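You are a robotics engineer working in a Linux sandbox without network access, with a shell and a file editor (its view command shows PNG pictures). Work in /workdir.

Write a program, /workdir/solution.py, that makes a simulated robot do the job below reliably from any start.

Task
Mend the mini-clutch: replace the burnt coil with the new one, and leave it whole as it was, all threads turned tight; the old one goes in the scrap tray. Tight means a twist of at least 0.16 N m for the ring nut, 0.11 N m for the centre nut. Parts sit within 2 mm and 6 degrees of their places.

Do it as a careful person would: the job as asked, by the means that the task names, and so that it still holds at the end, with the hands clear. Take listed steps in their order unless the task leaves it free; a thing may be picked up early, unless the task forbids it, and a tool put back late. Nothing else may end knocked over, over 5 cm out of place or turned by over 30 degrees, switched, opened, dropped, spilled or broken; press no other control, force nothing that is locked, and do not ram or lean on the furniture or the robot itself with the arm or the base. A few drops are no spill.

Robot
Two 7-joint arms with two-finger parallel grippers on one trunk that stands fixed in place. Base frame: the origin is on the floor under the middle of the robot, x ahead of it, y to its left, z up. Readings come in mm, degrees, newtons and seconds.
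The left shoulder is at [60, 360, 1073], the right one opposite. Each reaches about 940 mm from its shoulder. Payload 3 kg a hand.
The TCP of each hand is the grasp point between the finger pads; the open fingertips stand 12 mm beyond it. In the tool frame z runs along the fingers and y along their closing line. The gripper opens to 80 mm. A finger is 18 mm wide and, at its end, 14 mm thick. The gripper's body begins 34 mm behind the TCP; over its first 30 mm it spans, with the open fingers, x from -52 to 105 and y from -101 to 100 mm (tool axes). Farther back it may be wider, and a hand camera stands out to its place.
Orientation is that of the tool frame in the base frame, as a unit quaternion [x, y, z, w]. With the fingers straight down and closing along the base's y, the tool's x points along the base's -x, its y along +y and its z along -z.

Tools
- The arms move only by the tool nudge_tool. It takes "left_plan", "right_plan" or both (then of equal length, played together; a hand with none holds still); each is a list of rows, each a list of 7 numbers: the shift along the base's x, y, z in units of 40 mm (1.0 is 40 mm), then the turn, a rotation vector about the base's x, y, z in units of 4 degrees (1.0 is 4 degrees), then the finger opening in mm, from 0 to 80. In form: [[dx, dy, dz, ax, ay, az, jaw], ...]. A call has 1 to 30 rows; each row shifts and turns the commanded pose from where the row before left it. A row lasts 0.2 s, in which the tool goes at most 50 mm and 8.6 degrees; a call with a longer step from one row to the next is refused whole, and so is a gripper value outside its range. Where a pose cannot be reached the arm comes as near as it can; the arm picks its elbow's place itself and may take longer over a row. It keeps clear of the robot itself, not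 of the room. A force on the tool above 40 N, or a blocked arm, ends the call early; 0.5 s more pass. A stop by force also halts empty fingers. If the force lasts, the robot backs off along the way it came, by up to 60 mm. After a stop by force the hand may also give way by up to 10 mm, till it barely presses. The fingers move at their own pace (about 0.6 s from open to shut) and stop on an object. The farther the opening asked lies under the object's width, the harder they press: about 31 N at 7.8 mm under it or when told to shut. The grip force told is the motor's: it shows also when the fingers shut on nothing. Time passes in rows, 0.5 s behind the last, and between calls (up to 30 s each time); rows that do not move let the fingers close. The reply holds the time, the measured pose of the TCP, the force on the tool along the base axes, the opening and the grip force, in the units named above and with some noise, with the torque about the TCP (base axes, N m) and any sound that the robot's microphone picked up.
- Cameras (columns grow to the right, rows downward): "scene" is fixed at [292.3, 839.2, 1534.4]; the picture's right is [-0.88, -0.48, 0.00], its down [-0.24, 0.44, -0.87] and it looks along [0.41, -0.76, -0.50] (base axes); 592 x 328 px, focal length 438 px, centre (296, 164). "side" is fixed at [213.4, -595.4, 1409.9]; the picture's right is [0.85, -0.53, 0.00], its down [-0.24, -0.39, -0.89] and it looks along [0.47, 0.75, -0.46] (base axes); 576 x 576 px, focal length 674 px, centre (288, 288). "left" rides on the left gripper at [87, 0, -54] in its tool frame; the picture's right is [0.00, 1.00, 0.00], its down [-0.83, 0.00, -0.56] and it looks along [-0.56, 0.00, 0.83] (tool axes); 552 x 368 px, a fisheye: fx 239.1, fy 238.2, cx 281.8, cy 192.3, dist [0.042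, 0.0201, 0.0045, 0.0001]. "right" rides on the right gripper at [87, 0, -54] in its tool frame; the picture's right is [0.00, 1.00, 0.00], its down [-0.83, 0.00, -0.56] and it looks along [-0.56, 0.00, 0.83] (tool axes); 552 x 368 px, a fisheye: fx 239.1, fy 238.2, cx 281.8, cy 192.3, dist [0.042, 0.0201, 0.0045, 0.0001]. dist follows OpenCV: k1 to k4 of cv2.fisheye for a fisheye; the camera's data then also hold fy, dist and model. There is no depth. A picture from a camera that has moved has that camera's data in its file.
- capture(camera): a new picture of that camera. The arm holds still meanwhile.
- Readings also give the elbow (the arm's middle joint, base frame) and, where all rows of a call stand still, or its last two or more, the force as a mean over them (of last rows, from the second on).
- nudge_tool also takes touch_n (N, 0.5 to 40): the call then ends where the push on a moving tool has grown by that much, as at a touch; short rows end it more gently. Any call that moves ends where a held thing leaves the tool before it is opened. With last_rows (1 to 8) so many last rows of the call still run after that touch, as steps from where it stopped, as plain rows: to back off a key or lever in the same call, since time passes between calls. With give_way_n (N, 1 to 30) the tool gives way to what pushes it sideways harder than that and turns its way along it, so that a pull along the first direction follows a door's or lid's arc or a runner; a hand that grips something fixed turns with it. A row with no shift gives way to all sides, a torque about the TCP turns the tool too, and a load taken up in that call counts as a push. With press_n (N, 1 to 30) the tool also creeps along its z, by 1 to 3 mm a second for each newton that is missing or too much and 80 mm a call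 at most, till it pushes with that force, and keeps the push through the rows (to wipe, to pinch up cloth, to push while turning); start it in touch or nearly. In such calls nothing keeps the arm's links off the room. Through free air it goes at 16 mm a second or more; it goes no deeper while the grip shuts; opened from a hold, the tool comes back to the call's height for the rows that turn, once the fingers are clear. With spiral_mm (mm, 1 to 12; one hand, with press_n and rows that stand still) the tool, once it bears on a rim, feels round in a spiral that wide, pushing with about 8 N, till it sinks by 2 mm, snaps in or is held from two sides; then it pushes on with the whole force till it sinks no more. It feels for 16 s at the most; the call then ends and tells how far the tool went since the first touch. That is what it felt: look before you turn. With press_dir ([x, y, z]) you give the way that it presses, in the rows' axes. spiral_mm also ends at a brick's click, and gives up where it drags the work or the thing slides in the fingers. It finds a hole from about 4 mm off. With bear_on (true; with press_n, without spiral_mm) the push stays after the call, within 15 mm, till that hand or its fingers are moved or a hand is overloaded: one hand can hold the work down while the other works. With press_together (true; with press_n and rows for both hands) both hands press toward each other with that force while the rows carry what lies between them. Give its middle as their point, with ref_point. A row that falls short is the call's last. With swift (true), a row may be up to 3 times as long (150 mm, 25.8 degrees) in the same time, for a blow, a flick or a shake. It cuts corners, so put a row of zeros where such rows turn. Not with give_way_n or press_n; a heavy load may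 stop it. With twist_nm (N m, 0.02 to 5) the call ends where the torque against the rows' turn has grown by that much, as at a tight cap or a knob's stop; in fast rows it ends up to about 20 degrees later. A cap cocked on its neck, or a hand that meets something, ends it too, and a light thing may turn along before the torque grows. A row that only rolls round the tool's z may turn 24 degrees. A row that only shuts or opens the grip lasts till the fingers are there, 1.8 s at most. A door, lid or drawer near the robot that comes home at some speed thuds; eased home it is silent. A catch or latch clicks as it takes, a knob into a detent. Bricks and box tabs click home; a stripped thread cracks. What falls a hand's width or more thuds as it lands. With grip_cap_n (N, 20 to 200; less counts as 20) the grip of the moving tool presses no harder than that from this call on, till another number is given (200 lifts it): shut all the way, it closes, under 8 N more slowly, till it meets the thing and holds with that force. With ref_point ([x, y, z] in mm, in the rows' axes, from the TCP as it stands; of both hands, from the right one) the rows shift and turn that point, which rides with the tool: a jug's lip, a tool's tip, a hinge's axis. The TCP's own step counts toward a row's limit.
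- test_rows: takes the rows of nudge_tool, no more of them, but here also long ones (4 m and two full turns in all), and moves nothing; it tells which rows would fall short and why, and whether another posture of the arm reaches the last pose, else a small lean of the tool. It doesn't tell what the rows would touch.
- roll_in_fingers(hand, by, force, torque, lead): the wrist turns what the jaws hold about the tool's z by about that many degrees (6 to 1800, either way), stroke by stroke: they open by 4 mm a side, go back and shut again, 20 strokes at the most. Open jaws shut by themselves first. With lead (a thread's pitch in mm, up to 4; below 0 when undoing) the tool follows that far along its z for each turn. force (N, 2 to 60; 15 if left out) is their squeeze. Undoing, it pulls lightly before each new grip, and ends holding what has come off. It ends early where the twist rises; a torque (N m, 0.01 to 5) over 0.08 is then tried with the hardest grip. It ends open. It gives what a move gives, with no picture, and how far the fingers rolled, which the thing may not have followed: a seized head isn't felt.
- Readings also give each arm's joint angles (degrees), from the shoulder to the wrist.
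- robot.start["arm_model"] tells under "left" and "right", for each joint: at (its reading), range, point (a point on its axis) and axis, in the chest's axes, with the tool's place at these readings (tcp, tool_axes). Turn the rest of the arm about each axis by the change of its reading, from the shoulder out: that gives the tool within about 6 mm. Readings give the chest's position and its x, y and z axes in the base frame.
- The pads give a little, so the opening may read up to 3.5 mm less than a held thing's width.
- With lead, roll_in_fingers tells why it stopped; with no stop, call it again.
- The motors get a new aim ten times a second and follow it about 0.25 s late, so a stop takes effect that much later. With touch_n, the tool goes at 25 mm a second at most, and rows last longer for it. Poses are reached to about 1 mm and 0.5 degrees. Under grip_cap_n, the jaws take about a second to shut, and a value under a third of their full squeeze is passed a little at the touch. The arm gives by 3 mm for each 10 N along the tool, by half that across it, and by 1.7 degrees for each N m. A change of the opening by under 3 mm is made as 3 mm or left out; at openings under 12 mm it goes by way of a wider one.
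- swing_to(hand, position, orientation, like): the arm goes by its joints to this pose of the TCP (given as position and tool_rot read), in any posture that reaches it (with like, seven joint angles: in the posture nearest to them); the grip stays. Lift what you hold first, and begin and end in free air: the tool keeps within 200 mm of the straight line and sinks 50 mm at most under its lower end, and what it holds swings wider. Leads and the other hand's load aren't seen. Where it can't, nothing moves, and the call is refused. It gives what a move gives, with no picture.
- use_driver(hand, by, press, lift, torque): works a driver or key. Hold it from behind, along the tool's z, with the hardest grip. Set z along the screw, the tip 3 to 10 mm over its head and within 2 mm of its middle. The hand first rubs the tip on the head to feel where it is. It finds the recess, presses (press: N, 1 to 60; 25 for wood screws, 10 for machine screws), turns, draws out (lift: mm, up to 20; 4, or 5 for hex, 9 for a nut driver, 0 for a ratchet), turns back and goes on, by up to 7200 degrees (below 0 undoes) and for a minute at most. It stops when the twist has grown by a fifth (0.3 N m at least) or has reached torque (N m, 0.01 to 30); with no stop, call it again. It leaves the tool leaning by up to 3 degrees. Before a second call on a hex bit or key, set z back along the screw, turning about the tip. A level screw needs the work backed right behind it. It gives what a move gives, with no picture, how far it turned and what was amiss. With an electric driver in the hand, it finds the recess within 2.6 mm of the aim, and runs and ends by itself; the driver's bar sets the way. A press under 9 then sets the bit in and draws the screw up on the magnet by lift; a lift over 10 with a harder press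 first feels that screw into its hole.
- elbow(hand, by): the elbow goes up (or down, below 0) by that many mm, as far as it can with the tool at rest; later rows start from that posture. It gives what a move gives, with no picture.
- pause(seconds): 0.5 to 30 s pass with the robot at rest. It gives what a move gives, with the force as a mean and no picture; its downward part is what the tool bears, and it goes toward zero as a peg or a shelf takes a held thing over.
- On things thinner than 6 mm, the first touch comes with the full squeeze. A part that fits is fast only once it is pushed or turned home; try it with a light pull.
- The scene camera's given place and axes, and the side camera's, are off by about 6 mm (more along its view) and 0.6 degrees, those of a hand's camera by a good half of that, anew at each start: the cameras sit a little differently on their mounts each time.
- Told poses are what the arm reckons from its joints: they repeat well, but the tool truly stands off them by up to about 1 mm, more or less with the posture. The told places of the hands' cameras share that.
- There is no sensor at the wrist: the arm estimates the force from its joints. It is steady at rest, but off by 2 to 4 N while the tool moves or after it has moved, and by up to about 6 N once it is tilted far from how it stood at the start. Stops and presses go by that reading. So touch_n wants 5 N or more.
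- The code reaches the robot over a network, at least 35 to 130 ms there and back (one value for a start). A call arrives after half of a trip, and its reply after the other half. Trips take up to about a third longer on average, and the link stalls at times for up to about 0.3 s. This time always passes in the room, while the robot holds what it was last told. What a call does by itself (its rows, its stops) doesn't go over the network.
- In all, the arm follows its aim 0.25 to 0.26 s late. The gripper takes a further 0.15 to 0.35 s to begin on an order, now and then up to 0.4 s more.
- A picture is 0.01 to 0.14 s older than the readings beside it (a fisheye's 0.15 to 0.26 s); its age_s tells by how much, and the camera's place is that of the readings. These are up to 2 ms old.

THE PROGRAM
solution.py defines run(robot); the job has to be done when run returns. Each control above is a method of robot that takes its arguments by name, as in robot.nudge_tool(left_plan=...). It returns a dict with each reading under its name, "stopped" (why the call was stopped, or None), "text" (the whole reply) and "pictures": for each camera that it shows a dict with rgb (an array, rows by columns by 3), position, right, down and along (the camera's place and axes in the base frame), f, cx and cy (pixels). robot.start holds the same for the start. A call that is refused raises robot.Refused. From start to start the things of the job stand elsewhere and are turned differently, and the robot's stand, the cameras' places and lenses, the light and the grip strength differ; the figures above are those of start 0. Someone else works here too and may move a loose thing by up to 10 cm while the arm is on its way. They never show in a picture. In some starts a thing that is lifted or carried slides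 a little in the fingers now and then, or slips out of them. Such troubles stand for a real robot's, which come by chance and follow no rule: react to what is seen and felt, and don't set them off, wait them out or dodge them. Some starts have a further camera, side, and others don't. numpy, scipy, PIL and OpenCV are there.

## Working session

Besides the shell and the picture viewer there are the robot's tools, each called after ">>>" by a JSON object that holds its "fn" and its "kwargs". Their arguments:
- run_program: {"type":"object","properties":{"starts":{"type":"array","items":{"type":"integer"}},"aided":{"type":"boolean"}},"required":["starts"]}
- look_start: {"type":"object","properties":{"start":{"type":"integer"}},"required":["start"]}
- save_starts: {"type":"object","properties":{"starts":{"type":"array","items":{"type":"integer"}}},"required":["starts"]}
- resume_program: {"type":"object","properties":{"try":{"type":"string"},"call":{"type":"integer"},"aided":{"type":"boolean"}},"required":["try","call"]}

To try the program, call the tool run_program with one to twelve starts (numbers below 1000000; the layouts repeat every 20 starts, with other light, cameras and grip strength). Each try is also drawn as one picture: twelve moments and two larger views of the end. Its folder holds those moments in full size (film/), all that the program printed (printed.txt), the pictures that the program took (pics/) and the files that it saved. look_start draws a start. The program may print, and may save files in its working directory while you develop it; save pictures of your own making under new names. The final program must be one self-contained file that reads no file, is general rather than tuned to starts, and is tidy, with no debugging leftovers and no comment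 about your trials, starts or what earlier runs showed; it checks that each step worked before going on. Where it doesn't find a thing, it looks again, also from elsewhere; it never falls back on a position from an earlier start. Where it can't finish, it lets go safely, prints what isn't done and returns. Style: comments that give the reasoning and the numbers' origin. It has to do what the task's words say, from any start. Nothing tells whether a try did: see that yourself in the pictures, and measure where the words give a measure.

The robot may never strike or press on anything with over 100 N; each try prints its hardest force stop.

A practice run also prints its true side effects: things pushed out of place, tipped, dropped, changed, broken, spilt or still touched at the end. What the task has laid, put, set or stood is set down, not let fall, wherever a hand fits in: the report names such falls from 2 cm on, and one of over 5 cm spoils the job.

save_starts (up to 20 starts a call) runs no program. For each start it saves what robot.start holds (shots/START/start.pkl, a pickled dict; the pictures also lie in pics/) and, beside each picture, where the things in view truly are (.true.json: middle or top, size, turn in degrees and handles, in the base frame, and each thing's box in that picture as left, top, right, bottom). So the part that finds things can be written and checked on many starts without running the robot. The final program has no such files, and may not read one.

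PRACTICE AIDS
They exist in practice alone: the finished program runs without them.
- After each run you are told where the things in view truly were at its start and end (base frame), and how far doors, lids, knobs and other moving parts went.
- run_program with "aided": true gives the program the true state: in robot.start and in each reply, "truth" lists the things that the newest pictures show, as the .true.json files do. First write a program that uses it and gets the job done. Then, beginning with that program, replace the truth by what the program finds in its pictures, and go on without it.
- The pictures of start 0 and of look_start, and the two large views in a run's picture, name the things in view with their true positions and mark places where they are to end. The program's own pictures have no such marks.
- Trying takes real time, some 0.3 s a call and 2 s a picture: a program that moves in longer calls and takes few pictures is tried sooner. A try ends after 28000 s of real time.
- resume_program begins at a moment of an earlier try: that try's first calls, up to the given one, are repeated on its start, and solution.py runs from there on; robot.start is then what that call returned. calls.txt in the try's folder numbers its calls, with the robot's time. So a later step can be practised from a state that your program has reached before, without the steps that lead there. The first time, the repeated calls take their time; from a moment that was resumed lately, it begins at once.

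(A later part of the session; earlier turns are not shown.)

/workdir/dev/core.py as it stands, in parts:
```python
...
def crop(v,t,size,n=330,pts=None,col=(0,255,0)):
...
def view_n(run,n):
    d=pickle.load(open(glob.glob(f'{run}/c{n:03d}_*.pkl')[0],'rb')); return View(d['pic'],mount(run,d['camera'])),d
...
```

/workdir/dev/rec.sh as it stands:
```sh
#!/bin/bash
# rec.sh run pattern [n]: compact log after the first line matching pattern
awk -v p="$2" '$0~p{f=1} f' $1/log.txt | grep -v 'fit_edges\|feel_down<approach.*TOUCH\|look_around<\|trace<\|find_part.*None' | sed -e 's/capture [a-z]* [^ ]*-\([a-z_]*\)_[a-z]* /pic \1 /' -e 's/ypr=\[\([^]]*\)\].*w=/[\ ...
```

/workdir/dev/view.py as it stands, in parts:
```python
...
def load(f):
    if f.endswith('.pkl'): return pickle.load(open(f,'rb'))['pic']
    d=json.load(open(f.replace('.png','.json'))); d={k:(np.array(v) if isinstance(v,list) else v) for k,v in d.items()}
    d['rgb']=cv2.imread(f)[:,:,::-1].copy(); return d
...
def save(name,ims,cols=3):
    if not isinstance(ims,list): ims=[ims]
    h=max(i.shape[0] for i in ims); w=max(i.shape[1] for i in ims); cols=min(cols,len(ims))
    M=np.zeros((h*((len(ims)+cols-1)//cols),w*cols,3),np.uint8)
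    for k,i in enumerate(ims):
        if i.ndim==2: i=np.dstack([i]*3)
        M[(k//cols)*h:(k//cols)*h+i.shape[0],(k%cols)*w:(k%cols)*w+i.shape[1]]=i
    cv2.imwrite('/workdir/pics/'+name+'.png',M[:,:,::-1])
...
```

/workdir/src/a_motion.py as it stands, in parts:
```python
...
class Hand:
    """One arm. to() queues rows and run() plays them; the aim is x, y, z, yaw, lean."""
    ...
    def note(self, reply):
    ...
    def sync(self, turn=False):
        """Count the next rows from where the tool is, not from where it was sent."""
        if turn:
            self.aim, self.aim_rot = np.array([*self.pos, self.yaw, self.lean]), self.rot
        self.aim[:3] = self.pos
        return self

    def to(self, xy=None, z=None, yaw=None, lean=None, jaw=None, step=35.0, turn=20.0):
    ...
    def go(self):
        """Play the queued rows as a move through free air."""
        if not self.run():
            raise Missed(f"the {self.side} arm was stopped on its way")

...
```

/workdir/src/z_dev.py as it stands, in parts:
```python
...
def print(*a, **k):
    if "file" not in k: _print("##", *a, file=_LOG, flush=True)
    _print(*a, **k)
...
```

```bash
cd /workdir; dev/rec.sh runs/047_start55 'CARRY burnt coil' 75; python3 - <<'EOF'
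import pickle,glob,numpy as np
d=pickle.load(open('/workdir/runs/047_start50/c000_start.pkl','rb'))
for s in ('left','right'):
    print(s,[(round(j['at'],1),j['range']) for j in d['arm_model'][s]['joints']] if isinstance(d['arm_model'][s],dict) and 'joints' in d['arm_model'][s] else d['arm_model'][s])
for f in sorted(glob.glob('/workdir/runs/047_start50/c*.pkl')):
    d=pickle.load(open(f,'rb'))
    if d.get('camera')=='left': print(f[-60:].split('/')[-1][:4], f.split('-')[-1][-26:-4], d['left_joint angles'], d['left_elbow'], d['left_position'])
EOF
```

```text
 >> CARRY burnt coil
251 arrive<pick_from_shaft burntcoil r jaw=80 p=[712.9, 37.3, 1103.8] [-150.3 32.1 0.2] w=79.9 
252 settle<grasp burntcoil r jaw=80 p=[713.0, 37.9, 1016.0] [-150.3 32.1 0.2] w=79.9 
253 settle<grasp burntcoil r jaw=80 p=[713.8, 36.8, 1013.6] [-150.3 32. 0.2] w=79.9 
254 settle<grasp burntcoil r jaw=80 p=[713.6, 36.9, 1011.5] [-150.3 32. 0.2] w=79.9 
255 feel_down<grasp burntcoil r jaw=80 {'touch_n': 7} p=[712.8, 37.1, 991.6] [-150.3 32.1 0.2] w=79.9 
256 shut<clasp burntcoil r jaw=0 {'grip_cap_n': 200} p=[713.6, 36.2, 990.4] [-150.3 32.1 0.2] w=72.7 
 >> grasp burnt coil ahead -6.75 w 72.7
257 pick_from_shaft<burntcoil r jaw=0 p=[714.4, 36.3, 1036.9] [-150.2 32.1 0.2] w=26.6 stopped in row 7 (right hand): the held thing left the tool
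## the burnt coil slipped out of the fingers; trying again
260 pic look_around []
262 pic look_around []
264 pic look_around []
266 pic look_around []
268 pic look_around []
270 pic look_around []
 >> search burnt coil None
271 arrive<pick_from_shaft burntcoil r jaw=80 p=[713.2, 36.7, 1102.0] [-150. 31.8 0.2] w=79.9 
272 arrive<top_of burntcoil r jaw=54 p=[713.1, 36.5, 1102.1] [-150. 31.8 0.2] w=53.8 
273 feel_down<top_of burntcoil r jaw=54 {'touch_n': 6} p=[713.4, 36.2, 1018.1] [-150. 31.8 0.2] w=53.8 
274 top_of<pick_from_shaft burntcoil r jaw=54 {'touch_n': 6} p=[713.2, 36.2, 1009.1] [-150.2 32. -0. ] w=53.8 TOUCH 
275 press<top_of burntcoil r jaw=54 {'press_n': 8} p=[714.8, 38.1, 1009.2] [-150.1 32.1 0. ] w=53.8 
276 press<top_of burntcoil r jaw=54 p=[715.8, 37.4, 1023.4] [-150.1 31.9 0.1] w=53.8 
 >> top_of burnt coil -0.17
277 settle<grasp burntcoil r jaw=80 p=[714.0, 37.1, 1013.9] [-150.2 31.9 0.1] w=79.9 
278 settle<grasp burntcoil r jaw=80 p=[712.9, 36.7, 1014.2] [-150.1 31.9 0.1] w=79.9 
279 settle<grasp burntcoil r jaw=80 p=[713.7, 37.0, 1011.5] [-150.1 31.9 0.1] w=79.9 
280 feel_down<grasp burntcoil r jaw=80 {'touch_n': 7} p=[712.8, 37.5, 991.4] [-150.2 31.9 0.1] w=79.9 
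281 shut<clasp burntcoil r jaw=0 {'grip_cap_n': 200} p=[713.9, 36.3, 990.6] [-150.1 31.9 0.1] w=72.7 
 >> grasp burnt coil ahead -6.44 w 72.7
282 pick_from_shaft<burntcoil r jaw=0 p=[714.0, 36.9, 1033.1] [-150.1 32. 0.2] w=62.6 stopped in row 6 (right hand): the held thing left the tool
## the burnt coil slipped out of the fingers; trying again
285 pic look_around []
287 pic look_around []
289 pic look_around []
291 pic look_around []
293 pic look_around []
295 pic look_around []
 >> search burnt coil None
296 arrive<pick_from_shaft burntcoil r jaw=80 p=[713.4, 37.5, 1102.3] [-150. 32.1 -0. ] w=79.6 
297 arrive<top_of burntcoil r jaw=54 p=[713.4, 36.9, 1102.4] [-150. 32.1 -0. ] w=53.6 
298 feel_down<top_of burntcoil r jaw=54 {'touch_n': 6} p=[713.6, 37.2, 1018.9] [-150. 32.1 -0. ] w=53.6 
299 top_of<pick_from_shaft burntcoil r jaw=54 {'touch_n': 6} p=[713.6, 37.2, 1009.1] [-150. 32.1 -0. ] w=53.6 TOUCH 
300 press<top_of burntcoil r jaw=54 {'press_n': 8} p=[716.4, 38.7, 1009.1] [-149.9 32.4 0.1] w=53.6 
301 press<top_of burntcoil r jaw=54 p=[716.3, 38.4, 1021.6] [-149.9 32.1 0.1] w=53.6 
 >> top_of burnt coil -0.27
302 settle<grasp burntcoil r jaw=80 p=[713.3, 37.0, 1015.4] [-150.6 32.2 -0.1] w=79.6 
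303 settle<grasp burntcoil r jaw=80 p=[713.4, 37.1, 1012.7] [-150.6 32.2 0. ] w=79.6 
304 feel_down<grasp burntcoil r jaw=80 {'touch_n': 7} p=[713.6, 36.6, 990.8] [-150.6 32.2 0. ] w=79.6 
305 shut<clasp burntcoil r jaw=0 {'grip_cap_n': 200} p=[713.8, 36.7, 991.8] [-150.6 32.2 0. ] w=72.7 
 >> grasp burnt coil ahead -6.33 w 72.7
306 pick_from_shaft<burntcoil r jaw=0 p=[714.2, 37.2, 1074.3] [-150.5 31.9 0.2] w=72.7 
307 scrap<burntcoil r jaw=0 p=[572.8, -30.6, 1023.6] [169.8 32.2 -0.1] w=72.7 
308 arrive<set_down burntcoil r jaw=0 p=[625.7, -194.9, 912.0] [-160.2 31.9 0. ] w=72.7 
309 settle<lower burntcoil r jaw=0 p=[626.4, -195.7, 907.0] [-160.2 31.9 0. ] w=72.7 
310 settle<lower burntcoil r jaw=0 p=[626.2, -194.9, 904.4] [-160.2 31.9 0. ] w=72.7 
311 settle<lower burntcoil r jaw=0 p=[625.9, -195.5, 903.1] [-160.2 31.9 0. ] w=72.7 
312 feel_down<lower burntcoil r jaw=0 {'touch_n': 9} p=[626.9, -195.0, 865.8] [-160.2 32. 0.1] w=72.7 TOUCH 
313 feel_down<lower burntcoil r jaw=0 {'touch_n': 9} p=[625.8, -195.4, 865.9] [-160.3 31.9 0.1] w=72.7 TOUCH 
 >> lower burnt coil above 1.0
314 release<set_down burntcoil r jaw=80 p=[625.9, -195.3, 866.1] [-160.2 31.9 0.2] w=79.9 
315 set_down<scrap burntcoil r jaw=80 p=[626.0, -196.2, 910.2] [-160.2 31.8 0.3] w=79.9 
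317 pic look_around []
 >> find_tray [ 613.13 -190.16]
 >> CARRY new coil
318 approach<pick_from_table newcoil r jaw=80 p=[789.4, -193.8, 1102.4] [-174.7 32.1 0.1] w=79.9 
319 feel_down<approach newcoil r jaw=80 {'touch_n': 8} p=[789.1, -193.0, 956.1] [-174.7 32.1 0.1] w=79.9 
320 feel_down<approach newcoil r jaw=80 {'touch_n': 8} p=[789.2, -193.2, 901.8] [-174.7 32.1 0.1] w=79.9 
 >> approach new coil yaw 185
321 look_closely<pick_from_table newcoil r jaw=80 p=[788.8, -194.3, 906.9] [-174.7 32.1 0.1] w=79.9 
322 pic look_closely []
 >> find_part new coil [ 796.85 -192.75]
 >> plug_heading 157.19999999999996
323 look_closely<pick_from_table newcoil r jaw=80 p=[790.3, -193.5, 907.1] [-174.7 32.1 0.1] w=79.9 
324 pic look_closely []
left {'at': [16.39, -8.21, 7.09, 91.87, 1.06, 96.19, 23.5], 'range': [[-164.0, 164.0], [-99.0, 99.0], [-164.0, 164.0], [6.0, 174.0], [-164.0, 164.0], [-33.0, 179.0], [-209.0, 119.0]], 'point': [[60.0, 360.0, 0.0], [60.0, 360.0, 0.0], [16.7, 372.7, 312.8], [91.6, 340.1, 324.5], [432.7, 190.0, 448.4], [432.7, 190.0, 448.4], [513.5, 154.7, 341.6]], 'axis': [[0.0, 0.0, -1.0], [0.2822, 0.9594, 0.0], [0.1369, -0.0403, -0.9898], [0.3973, 0.9175, 0.0176], [-0.9114, 0.3967, -0.1093], [0.3992, 0.9169, -0.0008], [-0.0011, 0.0013, 1.0]], 'slides': [False, False, False, False, False, False, False], 'tcp': [513.6, 154.6, 241.6], 'tool_axes': [[-1.0, 0.0004, -0.0011], [0.0004, 1.0, -0.0013], [0.0011, -0.0013, -1.0]]}
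right {'at': [10.15, -18.56, 8.87, 112.67, 2.84, 85.72, 18.37], 'range': [[-164.0, 164.0], [-99.0, 99.0], [-164.0, 164.0], [6.0, 174.0], [-164.0, 164.0], [-33.0, 179.0], [-209.0, 119.0]], 'point': [[60.0, -360.0, 0.0], [60.0, -360.0, 0.0], [-39.0, -377.7, 299.6], [34.8, -351.6, 325.5], [402.8, -225.2, 378.8], [402.8, -225.2, 378.8], [486.3, -197.4, 271.8]], 'axis': [[0.0, 0.0, 1.0], [-0.1763, 0.9843, 0.0], [-0.3134, -0.0561, 0.948], [-0.3182, 0.9468, -0.0491], [0.9464, 0.3141, -0.0751], [-0.315, 0.9491, 0.0003], [-0.0005, 0.0002, -1.0]], 'slides': [False, False, False, False, False, False, False], 'tcp': [486.2, -197.4, 171.8], 'tool_axes': [[-1.0, 0.0001, 0.0005], [0.0001, 1.0, 0.0002], [-0.0005, 0.0002, -1.0]]}
c002 7_start50/c002_survey_ [9.5, -20.8, -4.1, 102.0, -1.4, 98.5, 5.4] [26.1, 372.0, 1398.2] [480.2, 330.2, 1330.1]
c006 tart50/c006_calibrate_ [11.4, 13.0, -9.6, 117.2, 2.8, 50.1, 75.2] [209.9, 343.9, 1362.9] [644.9, 338.0, 972.0]
c008 tart50/c008_calibrate_ [3.0, 17.3, -0.8, 118.9, 0.0, 44.0, 2.4] [233.0, 351.9, 1349.8] [644.8, 337.5, 922.6]
c010 tart50/c010_calibrate_ [3.3, 5.9, -1.1, 132.3, -1.3, 22.1, 3.5] [174.0, 354.9, 1379.1] [644.2, 337.9, 983.0]
c012 tart50/c012_calibrate_ [-4.5, 12.8, 6.9, 117.3, -2.0, 49.9, -86.5] [210.0, 361.9, 1363.0] [644.9, 337.8, 972.6]
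c014 tart50/c014_calibrate_ [-14.7, 18.0, 17.3, 119.1, -7.2, 43.8, -173.0] [233.0, 379.8, 1348.9] [644.9, 337.4, 922.1]
c016 tart50/c016_calibrate_ [-7.8, 11.2, 6.4, 137.8, -24.2, 1.3, -157.6] [202.0, 370.0, 1367.0] [644.7, 337.5, 941.9]
c018 tart50/c018_calibrate_ [-14.4, 4.0, 17.2, 100.1, -1.1, 75.8, -177.0] [163.8, 360.8, 1383.1] [644.3, 337.5, 1163.3]
c035 _start50/c035_measure_ [10.9, 30.5, 16.4, 72.0, -8.5, 78.7, -63.4] [280.1, 294.1, 1305.0] [714.3, 87.9, 1103.0]
c037 _start50/c037_measure_ [19.8, 29.5, 3.8, 72.3, -1.7, 78.2, 23.5] [272.2, 278.0, 1308.0] [714.1, 88.3, 1103.7]
c052 look_around_ [17.0, 9.2, 3.4, 102.1, -0.6, 68.8, 20.7] [185.1, 316.9, 1372.0] [629.9, 150.3, 1102.0]
c064 /c064_take_off_dustcap [13.8, 2.3, -16.7, 111.0, 0.6, 66.8, -2.9] [153.9, 360.8, 1386.1] [627.1, 387.5, 1103.1]
c079 look_around_dustcap [15.5, -5.1, -18.1, 119.4, -1.6, 65.5, -1.9] [115.0, 371.0, 1395.1] [585.8, 388.1, 1103.2]
c081 look_around_dustcap [10.7, -3.0, -22.9, 117.1, -1.1, 65.8, -11.8] [123.8, 381.1, 1393.0] [585.4, 477.9, 1102.7]
c087 stand_up_dustcap [12.1, 39.1, -17.2, 88.0, 10.9, 69.8, -7.9] [320.1, 329.1, 1268.0] [709.2, 379.8, 890.7]
c103 look_around_dustcap [41.8, -8.4, -42.9, 120.8, -6.4, 65.5, 1.9] [108.1, 392.7, 1394.0] [579.0, 388.1, 1102.6]
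c105 look_around_dustcap [36.8, -6.0, -48.0, 118.5, -5.1, 65.7, -8.8] [114.0, 396.0, 1393.0] [578.7, 477.4, 1102.4]
c111 stand_up_dustcap [32.1, 34.9, -39.1, 103.8, 22.0, 65.4, -16.8] [285.0, 279.8, 1295.9] [651.0, 385.7, 890.5]
c128 look_around_dustcap [100.9, 20.4, -110.5, 120.4, 20.6, 68.2, -18.7] [120.0, 263.9, 1379.0] [578.2, 388.6, 1102.6]
c130 look_around_dustcap [93.5, 12.7, -110.5, 118.4, 13.0, 66.6, -22.6] [134.8, 314.0, 1388.0] [578.4, 478.6, 1102.7]
c136 stand_up_dustcap [130.6, -43.6, -124.9, 102.8, -36.4, 70.7, 20.2] [274.9, 507.0, 1269.0] [650.8, 387.6, 890.0]
c153 look_around_dustcap [78.8, -26.2, -73.2, 119.7, -26.3, 70.5, 17.0] [115.0, 491.1, 1367.1] [579.4, 387.8, 1101.7]
c155 look_around_dustcap [75.3, -28.8, -77.9, 116.9, -29.3, 72.2, 9.1] [102.9, 513.0, 1358.0] [579.0, 477.8, 1101.7]
c161 stand_up_dustcap [127.7, -47.5, -120.1, 102.0, -40.6, 73.3, 23.4] [275.9, 523.1, 1255.8] [652.2, 384.8, 890.6]
c179 look_around_dustcap [78.3, -26.1, -72.6, 119.7, -26.5, 70.9, 16.9] [113.0, 491.0, 1368.1] [577.6, 387.6, 1103.1]
c181 look_around_dustcap [75.0, -29.1, -77.3, 117.1, -29.9, 72.6, 9.3] [101.9, 514.0, 1358.0] [577.7, 478.0, 1102.7]
c187 stand_up_dustcap [127.1, -46.8, -119.9, 103.1, -40.7, 73.0, 23.3] [273.1, 522.9, 1259.0] [647.9, 387.2, 891.1]
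92_t look_closely_dustcap [109.9, -26.7, -113.3, 131.5, -37.1, 43.8, 22.7] [189.0, 495.1, 1341.0] [577.5, 387.8, 900.4]
94_t look_closely_dustcap [110.1, -26.9, -113.4, 131.3, -37.2, 43.9, 22.8] [189.9, 494.9, 1340.0] [578.3, 387.2, 900.2]
c211 look_closely_dustcap [110.4, -28.1, -113.6, 130.3, -38.4, 44.2, 23.5] [193.0, 500.0, 1336.0] [584.1, 387.7, 900.6]
c213 213_take_off_centrenut [103.3, -14.9, -93.3, 111.5, -16.3, 68.6, 16.0] [159.9, 424.9, 1377.0] [621.9, 317.2, 1102.4]
c258 look_closely_centrenut [114.1, -35.1, -109.2, 129.9, -47.0, 47.9, 96.9] [214.2, 515.0, 1316.0] [579.7, 317.1, 893.3]
c260 0_take_off_clutchplate [122.6, -47.0, -100.1, 84.8, -46.4, 86.3, 22.1] [257.8, 519.0, 1278.0] [721.4, 398.0, 1102.9]
69_t ook_around_clutchplate [161.8, -51.5, -108.2, 67.4, -48.2, 90.7, 43.0] [335.1, 367.9, 1249.2] [720.9, 90.2, 1102.7]
71_t ook_around_clutchplate [147.0, -48.4, -104.0, 77.9, -46.7, 87.7, 38.5] [313.0, 429.1, 1268.0] [720.7, 179.8, 1102.7]
73_t ook_around_clutchplate [147.4, -44.3, -99.6, 88.8, -44.0, 84.1, 49.5] [298.1, 416.1, 1289.0] [650.2, 89.7, 1102.4]
75_t ook_around_clutchplate [163.7, -61.0, -93.7, 67.7, -61.8, 97.6, 52.1] [351.0, 359.1, 1220.9] [691.8, 36.6, 1102.8]
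77_t ook_around_clutchplate [163.8, -62.6, -92.1, 66.9, -63.9, 98.6, 52.0] [353.9, 360.0, 1216.0] [696.0, 39.8, 1102.8]
79_t ook_around_clutchplate [119.5, -64.5, -77.3, 100.1, -62.3, 96.9, 44.4] [265.9, 562.1, 1225.9] [650.4, 290.6, 1102.8]
96_t ook_around_clutchplate [159.8, -62.2, -92.9, 66.2, -63.1, 98.4, 47.1] [352.9, 379.8, 1217.0] [720.1, 89.1, 1102.4]
98_t ook_around_clutchplate [145.4, -60.9, -89.8, 76.7, -61.5, 96.6, 44.0] [334.0, 449.0, 1227.0] [719.6, 178.7, 1102.6]
00_t ook_around_clutchplate [147.0, -60.2, -85.9, 87.0, -60.2, 95.0, 56.6] [332.1, 439.1, 1235.0] [650.2, 89.1, 1102.2]
02_t ook_around_clutchplate [163.7, -61.1, -93.7, 67.8, -61.7, 97.5, 52.6] [351.1, 359.0, 1220.9] [691.1, 36.1, 1102.5]
04_t ook_around_clutchplate [163.9, -62.2, -92.7, 66.8, -63.2, 98.4, 52.2] [353.0, 358.9, 1217.1] [695.3, 39.1, 1102.4]
06_t ook_around_clutchplate [119.4, -65.0, -76.8, 100.5, -62.9, 97.0, 44.6] [267.0, 562.9, 1224.1] [649.3, 289.3, 1102.8]
21_t ook_around_clutchplate [113.5, -62.4, -81.0, 94.3, -61.5, 96.0, 31.4] [244.0, 578.9, 1231.0] [678.6, 396.9, 1103.1]
23_t ook_around_clutchplate [107.9, -63.9, -81.2, 91.2, -63.3, 97.5, 22.8] [223.2, 600.0, 1223.9] [678.9, 487.3, 1102.3]
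ake_ ok_closely_clutchplate [119.4, -71.5, -96.5, 105.2, -73.4, 79.3, 41.9] [280.1, 582.9, 1163.9] [681.5, 328.0, 909.0]
ake_ ok_closely_clutchplate [119.1, -71.5, -96.5, 105.2, -73.4, 79.3, 41.6] [279.0, 583.8, 1165.0] [681.9, 331.2, 909.1]
c349 ok_closely_clutchplate [112.8, -71.1, -96.6, 105.7, -73.5, 79.1, 35.8] [252.0, 607.2, 1165.9] [679.7, 397.6, 908.9]
c373 look_closely_gapshim [130.7, -65.1, -97.8, 116.3, -70.1, 72.9, 62.3] [312.1, 528.1, 1196.0] [595.3, 154.5, 900.7]
c375 /c375_take_off_ringnut [127.3, -57.8, -84.9, 93.1, -57.5, 92.9, 42.7] [285.0, 520.2, 1248.0] [676.3, 253.0, 1102.2]
c421 look_closely_ringnut [131.4, -41.6, -116.6, 116.5, -47.7, 53.0, 100.8] [272.1, 489.1, 1285.0] [635.2, 252.6, 892.0]
c423 0/c423_take_off_pulley [147.2, -52.3, -109.2, 64.8, -48.5, 91.5, 25.9] [325.8, 439.1, 1245.1] [776.6, 288.5, 1102.7]
c441 look_closely_pulley [135.9, -58.6, -112.1, 92.1, -56.7, 70.1, 35.5] [317.8, 503.9, 1211.0] [735.2, 288.1, 915.8]
c505 look_closely_pulley [137.3, -55.2, -115.7, 92.6, -52.6, 67.2, 48.9] [316.1, 494.9, 1224.0] [735.2, 288.5, 916.2]
c507 look_closely_pulley [137.2, -55.1, -115.7, 92.9, -52.6, 67.1, 49.0] [315.9, 495.9, 1224.0] [734.3, 288.1, 916.1]
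c528 look_closely_ringnut [133.2, -39.7, -118.6, 116.5, -45.3, 52.0, 114.7] [271.9, 480.0, 1290.9] [635.2, 251.5, 891.7]
c530 look_closely_ringnut [133.2, -39.7, -118.6, 116.5, -45.3, 52.0, 114.7] [271.9, 480.0, 1290.9] [635.3, 251.7, 891.7]
c573 look_closely_ringnut [139.3, -33.1, -126.4, 118.0, -36.9, 47.1, 94.9] [265.0, 448.7, 1311.1] [633.7, 252.7, 891.6]
```

```bash
cd /workdir; cat > /tmp/j.py <<'EOF'
import pickle,glob,numpy as np,os
for run in sorted(glob.glob('/workdir/runs/04[367]_*')):
    J={'left':[],'right':[]}
    for f in sorted(glob.glob(run+'/c*.pkl'))[1::2]:
        d=pickle.load(open(f,'rb'))
        for s in J:
            if s+'_joint angles' in d: J[s].append(d[s+'_joint angles'])
    print(os.path.basename(run),*[(s[0],np.round(np.abs(np.array(J[s])[:,[0,2]]).max(0)).astype(int).tolist()) for s in J])
EOF
python3 /tmp/j.py
cat > /tmp/v.py <<'EOF'
exec(open('/workdir/dev/core.py').read())
run='/workdir/runs/047_start55'
ims=[]
for n,t,s in ((250,(700,40,985),170),(324,(785,-188,860),170),(420,(700,40,985),170),(424,(700,40,985),170),(426,(700,40,985),170),(260,(700,40,985),170)):
    v,d=view_n(run,n); ims.append(crop(v,t,s,420))
from PIL import Image
Image.fromarray(np.vstack([np.hstack(ims[:3]),np.hstack(ims[3:])])).save('/workdir/pics/a55.png')
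EOF
python3 /tmp/v.py
```

```text
043_start11 ('l', [35, 33]) ('r', [44, 52])
043_start27 ('l', [48, 36]) ('r', [97, 116])
043_start35 ('l', [37, 26]) ('r', [119, 124])
043_start39 ('l', [35, 30]) ('r', [18, 39])
043_start50 ('l', [32, 24]) ('r', [10, 16])
043_start51 ('l', [35, 29]) ('r', [44, 55])
043_start55 ('l', [40, 32]) ('r', [120, 125])
043_start57 ('l', [26, 28]) ('r', [36, 40])
043_start58 ('l', [38, 34]) ('r', [90, 114])
043_start6 ('l', [32, 27]) ('r', [103, 116])
043_start61 ('l', [25, 24]) ('r', [37, 40])
043_start65 ('l', [25, 26]) ('r', [108, 120])
046_start0 ('l', [32, 81]) ('r', [20, 12])
046_start12 ('l', [34, 27]) ('r', [130, 148])
046_start17 ('l', [32, 30]) ('r', [14, 18])
046_start18 ('l', [50, 45]) ('r', [25, 7])
046_start21 ('l', [29, 28]) ('r', [54, 42])
046_start24 ('l', [34, 30]) ('r', [118, 144])
046_start3 ('l', [30, 27]) ('r', [34, 42])
046_start33 ('l', [34, 28]) ('r', [12, 21])
046_start42 ('l', [73, 70]) ('r', [42, 33])
046_start46 ('l', [37, 26]) ('r', [28, 50])
046_start52 ('l', [27, 24]) ('r', [9, 18])
046_start53 ('l', [31, 24]) ('r', [16, 23])
047_start11 ('l', [38, 27]) ('r', [117, 122])
047_start27 ('l', [36, 36]) ('r', [97, 115])
047_start35 ('l', [42, 32]) ('r', [112, 119])
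047_start39 ('l', [30, 28]) ('r', [36, 52])
047_start50 ('l', [164, 126]) ('r', [111, 122])
047_start51 ('l', [39, 29]) ('r', [121, 126])
047_start55 ('l', [37, 27]) ('r', [101, 117])
047_start56 ('l', [109, 113]) ('r', [115, 125])
047_start58 ('l', [38, 34]) ('r', [13, 28])
047_start6 ('l', [28, 24]) ('r', [104, 117])
047_start61 ('l', [36, 27]) ('r', [37, 56])
047_start63 ('l', [30, 25]) ('r', [110, 121])
```

View /workdir/pics/a55.png

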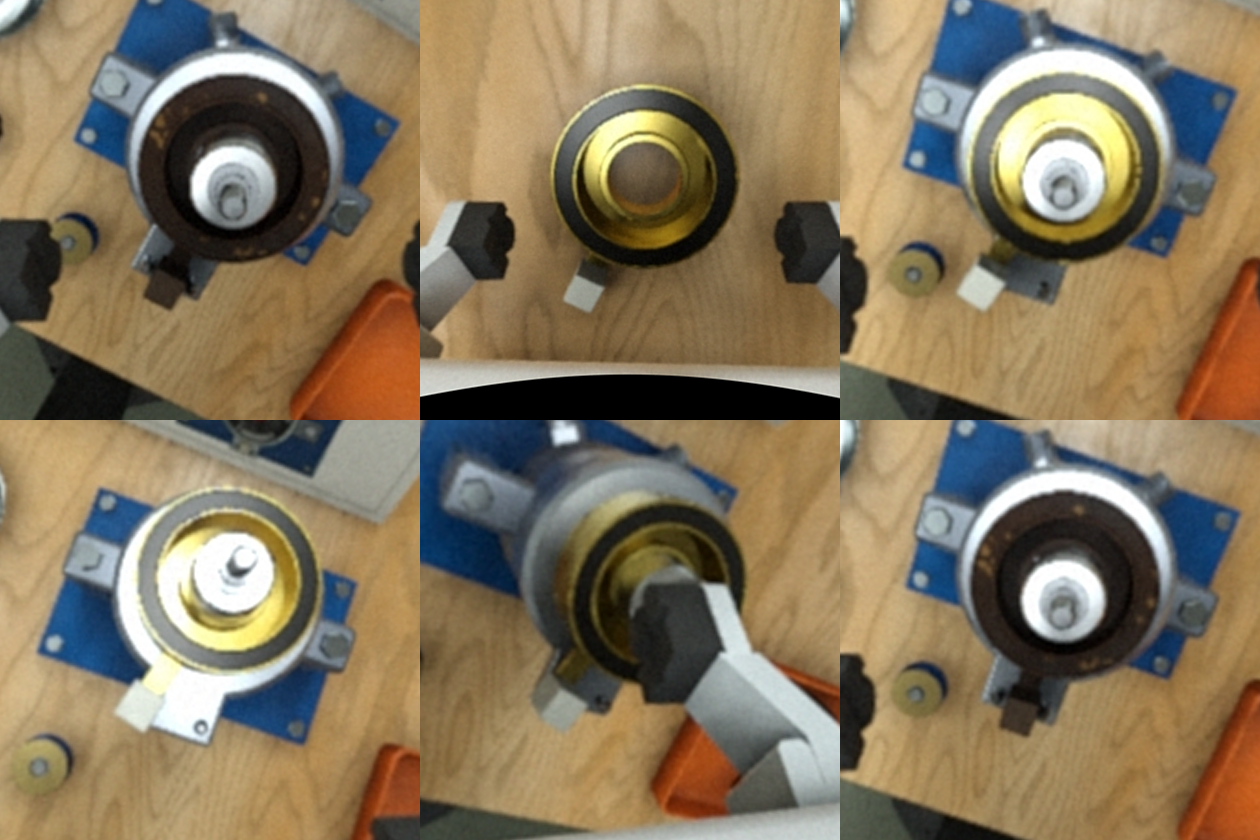

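```bash
cd /workdir; cat > /tmp/j.py <<'EOF'
import pickle,glob,numpy as np,os,sys
for run in sys.argv[1:]:
    print(run)
    for f in sorted(glob.glob(run+'/c*.pkl')):
        d=pickle.load(open(f,'rb'))
        if d.get('camera')=='right' or 'measure' in f or 'start.pkl' in f: print('  ',os.path.basename(f)[:4], f[-26:-4], d['right_joint angles'], d['right_elbow'], d['right_position'])
EOF
python3 /tmp/j.py runs/047_start35 runs/047_start58; grep -n 'turn_between' runs/047_start6/log.txt; awk '/CARRY clutch plate/{c++} c==2' runs/047_start6/log.txt | grep -v 'fit_edges\|settle' | head -22 | sed -e 's/ n=[0-9]* d=\[[^]]*\]//' | cut -c1-175
```

```text
runs/047_start35
   c000 047_start35/c000_start [5.7, 1.9, 3.7, 82.9, -0.1, 95.1, 9.4] [152.0, -345.9, 1386.1] [608.9, -270.4, 1296.5]
   c016 tart35/c016_calibrate_ [0.7, 9.1, -5.4, 122.7, 1.1, 48.4, 69.7] [191.3, -365.9, 1372.2] [618.1, -405.2, 970.2]
   c018 tart35/c018_calibrate_ [-6.2, 13.7, 1.5, 124.8, -0.4, 41.2, -4.4] [213.9, -374.1, 1359.8] [617.9, -405.4, 920.5]
   c020 tart35/c020_calibrate_ [-6.9, 2.4, 2.4, 137.3, 4.4, 20.5, -8.4] [155.1, -368.0, 1385.1] [618.0, -405.0, 980.9]
   c022 tart35/c022_calibrate_ [-10.7, 9.0, 6.2, 122.8, -1.2, 48.1, -93.8] [190.1, -375.9, 1372.1] [618.4, -405.6, 970.8]
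   c024 tart35/c024_calibrate_ [-18.9, 14.3, 14.4, 124.6, -5.6, 41.7, -180.6] [213.9, -391.0, 1360.1] [617.8, -405.3, 920.1]
   c026 tart35/c026_calibrate_ [-25.1, 8.4, 20.6, 143.7, 3.4, -1.3, -188.8] [183.0, -386.0, 1374.0] [617.6, -405.0, 940.7]
   c028 tart35/c028_calibrate_ [-31.4, -0.9, 26.6, 106.0, 0.5, 74.6, -184.8] [137.9, -364.1, 1390.0] [617.1, -405.2, 1162.4]
   c031 _start35/c031_measure_ [-25.8, -12.3, 27.7, 121.6, 6.1, 69.2, -180.7] [80.1, -326.9, 1397.1] [557.3, -325.0, 1132.7]
   c033 _start35/c033_measure_ [-25.8, -12.4, 27.7, 121.7, 6.1, 69.2, -180.7] [80.1, -326.9, 1397.1] [557.2, -325.2, 1132.7]
   c242 find_tray-look_around_ [-11.7, -9.7, 27.7, 135.7, 17.4, 21.2, -197.4] [85.9, -326.0, 1396.9] [612.5, -205.2, 1102.3]
   c244 ch-look_around_newcoil [-9.6, 14.9, 27.3, 108.2, -9.1, 26.4, -178.0] [215.9, -348.0, 1359.0] [739.5, -160.2, 1102.3]
   c246 ch-look_around_newcoil [-19.9, 11.6, 29.8, 112.5, 1.8, 25.7, -193.5] [200.0, -367.0, 1368.0] [739.3, -250.0, 1102.2]
   c248 tart35/c248_find_coil_ [7.7, 27.5, 27.1, 94.6, -23.5, 29.5, -164.0] [264.0, -295.2, 1319.0] [714.5, 37.4, 1075.3]
   c270 -look_around_burntcoil [-100.7, 18.6, 116.4, 134.1, -31.3, 24.8, -162.7] [120.0, -439.1, 1384.1] [612.9, -205.1, 1103.0]
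   c275 e-look_closely_newcoil [-20.0, 44.1, 34.5, 98.1, -62.5, 19.7, -134.9] [328.0, -408.0, 1252.9] [790.0, -195.0, 906.6]
   c277 e-look_closely_newcoil [-20.0, 44.1, 34.5, 98.0, -62.5, 19.7, -134.9] [328.9, -408.0, 1253.0] [790.0, -194.8, 906.6]
runs/047_start58
   c000 047_start58/c000_start [10.0, 0.8, 5.3, 82.0, -0.1, 97.1, 15.3] [143.9, -337.0, 1388.1] [586.8, -216.7, 1310.5]
   c016 tart58/c016_calibrate_ [10.4, 8.9, 1.2, 123.0, -0.2, 47.7, 87.0] [188.0, -334.9, 1372.0] [608.8, -247.0, 970.3]
   c018 tart58/c018_calibrate_ [3.8, 14.1, 7.9, 124.4, -2.7, 41.7, 13.7] [214.8, -337.9, 1360.0] [609.2, -246.7, 920.2]
   c020 tart58/c020_calibrate_ [5.3, 2.6, 6.2, 136.8, -12.2, 21.3, 21.9] [155.1, -342.2, 1384.9] [608.9, -246.9, 980.7]
   c022 tart58/c022_calibrate_ [0.2, 9.3, 11.7, 122.5, -2.7, 48.6, -76.5] [191.1, -343.0, 1371.8] [608.9, -246.6, 970.8]
   c024 tart58/c024_calibrate_ [-8.2, 14.9, 20.1, 124.2, -7.7, 42.2, -162.9] [217.9, -354.2, 1359.0] [609.1, -246.5, 920.8]
   c026 tart58/c026_calibrate_ [2.9, 8.3, 2.9, 139.0, -50.8, 4.2, -124.6] [186.9, -349.0, 1373.8] [609.1, -246.9, 941.0]
   c028 tart58/c028_calibrate_ [4.6, -0.6, 7.0, 105.7, 0.0, 74.7, -168.5] [137.8, -344.1, 1390.1] [608.6, -247.1, 1162.4]
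   c031 _start58/c031_measure_ [9.5, -6.2, 11.7, 116.5, 1.2, 69.5, -159.5] [103.1, -335.8, 1395.9] [548.9, -166.5, 1132.4]
   c033 _start58/c033_measure_ [9.5, -6.2, 11.7, 116.5, 1.2, 69.5, -159.5] [103.1, -335.8, 1395.9] [548.9, -166.7, 1132.4]
   c235 find_tray-look_around_ [13.3, 0.9, 15.5, 124.4, -12.7, 23.2, -161.1] [137.0, -319.1, 1388.0] [613.8, -56.1, 1103.3]
   c237 ch-look_around_newcoil [15.0, 24.0, 14.6, 93.1, -17.9, 32.5, -161.0] [249.1, -287.9, 1328.8] [740.2, -10.1, 1102.8]
   c239 ch-look_around_newcoil [5.0, 17.3, 17.1, 103.4, -11.0, 28.0, -171.9] [226.0, -321.1, 1351.1] [739.9, -100.0, 1102.9]
   c241 tart58/c241_find_coil_ [30.7, 45.3, 15.9, 62.6, -23.1, 43.0, -159.0] [290.0, -198.1, 1239.0] [714.9, 187.0, 1075.9]
   c263 -look_around_burntcoil [1.4, 0.7, 28.0, 124.5, -12.6, 23.7, -160.7] [136.1, -318.8, 1387.8] [609.0, -51.2, 1102.7]
   c268 e-look_closely_newcoil [3.5, 56.4, 31.9, 75.5, -20.4, 25.8, -197.7] [359.0, -298.0, 1188.8] [794.4, 27.7, 907.0]
   c271 ch-look_around_newcoil [13.1, 39.0, 22.3, 70.7, -26.4, 42.2, -158.2] [304.0, -270.9, 1271.1] [794.0, 28.2, 1103.1]
   c273 ch-look_around_newcoil [2.0, 30.9, 25.3, 84.6, -21.9, 36.2, -165.3] [285.1, -317.1, 1306.0] [793.9, -61.7, 1103.1]
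   c278 e-look_closely_newcoil [9.0, 40.1, 13.3, 97.7, -32.3, 12.6, -153.4] [319.0, -300.0, 1263.0] [763.9, -64.7, 906.6]
   c280 e-look_closely_newcoil [9.1, 40.0, 13.2, 98.0, -32.4, 12.5, -153.2] [317.9, -299.0, 1264.1] [762.6, -64.1, 906.4]
553:   >> turn_between 0
558:   >> turn_between 0
   >> CARRY clutch plate
432 t=842.7 approach<pick_from_table clutchplate l jaw=72  p=[677.7, 396.9, 1102.8] ypr=[ 0.1  0.1 -0.3] F=[-0.1, -0.3, 2.0] T=0.06 w=71.3 g=0.0  
433 t=849.3 feel_down<approach clutchplate l jaw=72 {'touch_n': 8} p=[677.7, 397.2, 953.3] ypr=[ 0.2  0.1 -0.2] F=[1.3, 0.8, 2.1] T=-0.07 w=71.3 g=0.0  
434 t=851.9 feel_down<approach clutchplate l jaw=72 {'touch_n': 8} p=[677.8, 397.5, 903.2] ypr=[ 0.2  0.2 -0.2] F=[1.1, 1.2, 1.5] T=0.08 w=71.3 g=0.0  
   >> approach clutch plate yaw 0
435 t=852.9 look_closely<pick_from_table clutchplate l jaw=72  p=[677.6, 396.0, 908.7] ypr=[ 0.2  0.2 -0.2] F=[0.4, 1.1, 1.3] T=-0.06 w=71.3 g=0.1  
436 capture left _carry2-pick_from_table-look_closely_clutchplate []
   >> find_part clutch plate [678.85 396.1 ]
   >> turn_between 0
437 t=854.0 look_closely<pick_from_table clutchplate l jaw=72  p=[677.6, 396.0, 908.8] ypr=[ 0.2  0.2 -0.2] F=[0.3, 1.1, 1.4] T=-0.06 w=71.3 g=0.1  
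438 capture left _carry2-pick_from_table-look_closely_clutchplate []
   >> find_part clutch plate [678.45 396.2 ]
   >> turn_between 0
444 t=861.3 feel_down<grasp clutchplate l jaw=72 {'touch_n': 7} p=[678.0, 397.2, 864.9] ypr=[ 0.2  0.2 -0.2] F=[0.6, -0.6, 1.6] T=-0.03 w=71.3 g=0.1  
445 t=863.2 shut<clasp clutchplate l jaw=0 {'grip_cap_n': 200} p=[677.8, 396.7, 865.4] ypr=[ 0.2  0.1 -0.1] F=[-0.5, 0.9, 5.3] T=-0.1 w=58.0 g=41.4  
   >> grasp clutch plate ahead -0.05 w 58.0
446 t=864.5 pick_from_table<_carry2 clutchplate l jaw=0  p=[677.7, 396.8, 914.5] ypr=[ 0.2  0.2 -0.2] F=[1.6, 0.1, -2.2] T=0.06 w=58.0 g=40.9  
447 t=868.5 arrive<fit clutchplate l jaw=0  p=[720.5, 90.6, 1078.9] ypr=[ 0.2  0.2 -0.1] F=[0.9, 1.4, -2.0] T=-0.05 w=57.6 g=40.1  
450 t=874.6 feel_down<lower clutchplate l jaw=0 {'touch_n': 9} p=[719.6, 89.8, 1030.7] ypr=[ 0.2  0.3 -0.2] F=[0.5, 0.9, -3.2] T=0.1 w=57.6 g=40.3 TOUCH 
451 t=876.2 feel_down<lower clutchplate l jaw=0 {'touch_n': 9} p=[720.0, 89.8, 1029.0] ypr=[ 0.2  0.1 -0.2] F=[1.2, 1.2, 0.0] T=0.02 w=57.6 g=40.2 TOUCH 
452 t=877.7 feel_down<lower clutchplate l jaw=0 {'touch_n': 9} p=[720.0, 89.7, 1028.9] ypr=[-0.5 -0.1  0.3] F=[1.0, 0.9, -0.5] T=-0.08 w=57.6 g=40.3 TOUCH 
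   >> lower clutch plate above 4.2
```

```bash
cd /workdir; cat dev/resume_tpl.py | head -40; sed -n '520,526p' runs/047_start50/calls.txt | cut -c1-150; cat src/a_motion.py > solution.py; cat >> solution.py <<'EOF'

def run(robot):
    h = Hand(robot, "left")
    def show(t): print(t, h.reply["time"], h.reply["left_joint angles"], h.pos, h.reply["left_elbow"], round(h.yaw, 1), h.reply["stopped"])
    show("start")
    h.to(z=1102).to([560, 400], 1200, 0, 0).go(); show("aside")
    try:
        h.note(robot.swing_to(hand="left", position=list(h.pos), orientation=list(h.rot.as_quat()), like=[0, 0, 0, 105, 0, 75, 0])); show("swung")
        print(h.reply["text"][:600])
    except robot.Refused as e: print("refused", e)
    h.sync(turn=True)
    h.to([720, 90], 1102, 85).go(); show("shaft")
    h.to(yaw=-215).go(); show("shaft")
EOF
```

```text
def restore(robot, path):
    r = Logged(robot); job = Job(r); st = _pickle.load(open(path, "rb"))
    parts = {p.name: p for p in (*STACK, BURNT, COIL, PEG)} | {"fallen": FALLEN}
    for k, v in st.items():
        if k in ("lying", "facing", "raised", "bias"): setattr(job, k, {parts[n]: x for n, x in v.items()})
        elif k == "bench":
            job.bench = Bench(np.zeros(2), 0); job.bench.__dict__.update(v)
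        elif k == "hands":
            for h, (m, a, j) in zip((job.left, job.right), v): h.mount, h.axis, h.jaw = m, a, j
        else: setattr(job, k, v)
    return job
def play(job, first, last=None):
    steps = job.steps(); names = [n for n, _ in steps]
    for name, step in steps[names.index(first):names.index(last) + 1 if last else None]:
        try: step()
        except (Trouble, job.robot.Refused) as t:
            print("Stopped:", name, t); job.let_go(job.left); job.let_go(job.right); return
    print("done")
def truths(job, *names, cams=("left", "scene")):
    out = {}
    for c in cams:
        for t in job.robot.r.capture(camera=c).get("truth", []):
            if any(n in t["name"] for n in names): out[t["name"]] = (t["centre"], t.get("yaw"), t.get("tilt"))
    print("TRUTH", out)
520 983.0 s nudge_tool
521 985.0 s nudge_tool
522 988.3 s nudge_tool
523 989.6 s nudge_tool
524 993.1 s nudge_tool
525 999.6 s nudge_tool
526 1002.5 s nudge_tool
```

>>> {"fn": "resume_program", "kwargs": {"try": "047_start50", "call": 523}}

```text
start 50: the program ran to its end; ended at 1003 s after 4 calls; force stops 0; side effects: none; picture: runs/048_start50/film.png
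truly, at the start (base frame, mm): new coil middle [766.0, -84.0, 852.0], turned -96.0 degrees; six-rib pulley middle [720.0, 90.0, 992.0], turned -90.0 degrees; clutch plate middle [720.0, 90.0, 1013.0], turned -90.0 degrees; dust cap middle [720.0, 90.0, 1036.0], turned -90.0 degrees; burnt coil middle [705.0, 90.0, 982.0], turned -90.0 degrees; scrap top [615.0, -140.0, 844.0], turned -90.0 degrees; scrap tray middle [615.0, -140.0, 855.0], turned -90.0 degrees
truly, at the end (base frame, mm): new coil middle [705.0, 90.0, 982.0], turned -89.0 degrees; six-rib pulley middle [720.0, 90.0, 992.0], turned -90.0 degrees; gap shim middle [595.0, 154.0, 857.0], turned -101.0 degrees; clutch plate middle [680.0, 397.0, 853.0], turned -90.0 degrees; ring nut middle [635.0, 253.0, 845.0], turned 127.0 degrees; centre nut middle [579.0, 317.0, 845.0], turned 120.0 degrees; dust cap middle [584.0, 388.0, 849.0], turned 58.0 degrees; burnt coil middle [618.0, -141.0, 856.0], turned -100.0 degrees; scrap top [615.0, -140.0, 844.0], turned -90.0 degrees; scrap tray middle [615.0, -140.0, 855.0], turned -90.0 degrees; leaflet middle [984.0, 186.0, 973.0], turned -88.0 degrees
truly, parts that move: spare ring pliers grip turns from 0 (shut) to 9 (open) degrees: -0 at the start, -0 to -0 on the way, -0 at the end
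start 989.6 [159.6, -52.7, -111.7, 75.7, -48.3, 82.1, 59.8] [ 720.4   89.5 1035.4] [340.0, 381.8, 1239.9] 14.9 None
aside 992.8 [86.8, -47.1, -64.2, 109.1, -41.6, 94.7, 28.0] [ 558.7  399.4 1199. ] [123.0, 571.0, 1313.9] -0.2 None
swung 996.2 [-4.8, -11.2, 0.3, 112.3, -0.3, 78.8, -4.6] [ 558.7  399.5 1199.1] [78.9, 361.0, 1399.0] -0.2 None
time: 996.2
left_position: [558.7, 399.5, 1199.1]
left_tool_rot: [0.002, 1.0, 0.003, 0.001]
left_force: [-0.8, -0.8, 0.6]
left_wrist_torque: [0.25, -0.15, 0.04]
left_grip_width: 80.0
left_grasp_force: 0.0
left_joint angles: [-4.8, -11.2, 0.3, 112.3, -0.3, 78.8, -4.6]
left_elbow: [78.9, 361.0, 1399.0]
right_position: [560.2, -269.4, 1132.3]
right_tool_rot: [0.898, 0.341, 0.259, -0.099]
right_force: [0.9, 0.5, 0.2]
right_wrist_torque: [-0.32, -0.08, -0.15]
right_grip_width: 54.0
right_grasp_force: 0.1
right_joint angles: [-110.4, 40.6, 121.4, 140.2, -29.7, 36.8, -192.4]
right_elbow: [66.2, -547.
shaft 999.1 [15.8, 31.2, 9.3, 70.0, -5.1, 79.3, 109.8] [ 720.5   90.6 1102.2] [281.0, 284.1, 1300.9] 85.1 None
shaft 1002.8 [-11.7, 41.8, 54.0, 68.6, -32.8, 84.8, -177.8] [ 720.3   90.5 1101.6] [314.8, 344.9, 1276.0] -215.3 None
```

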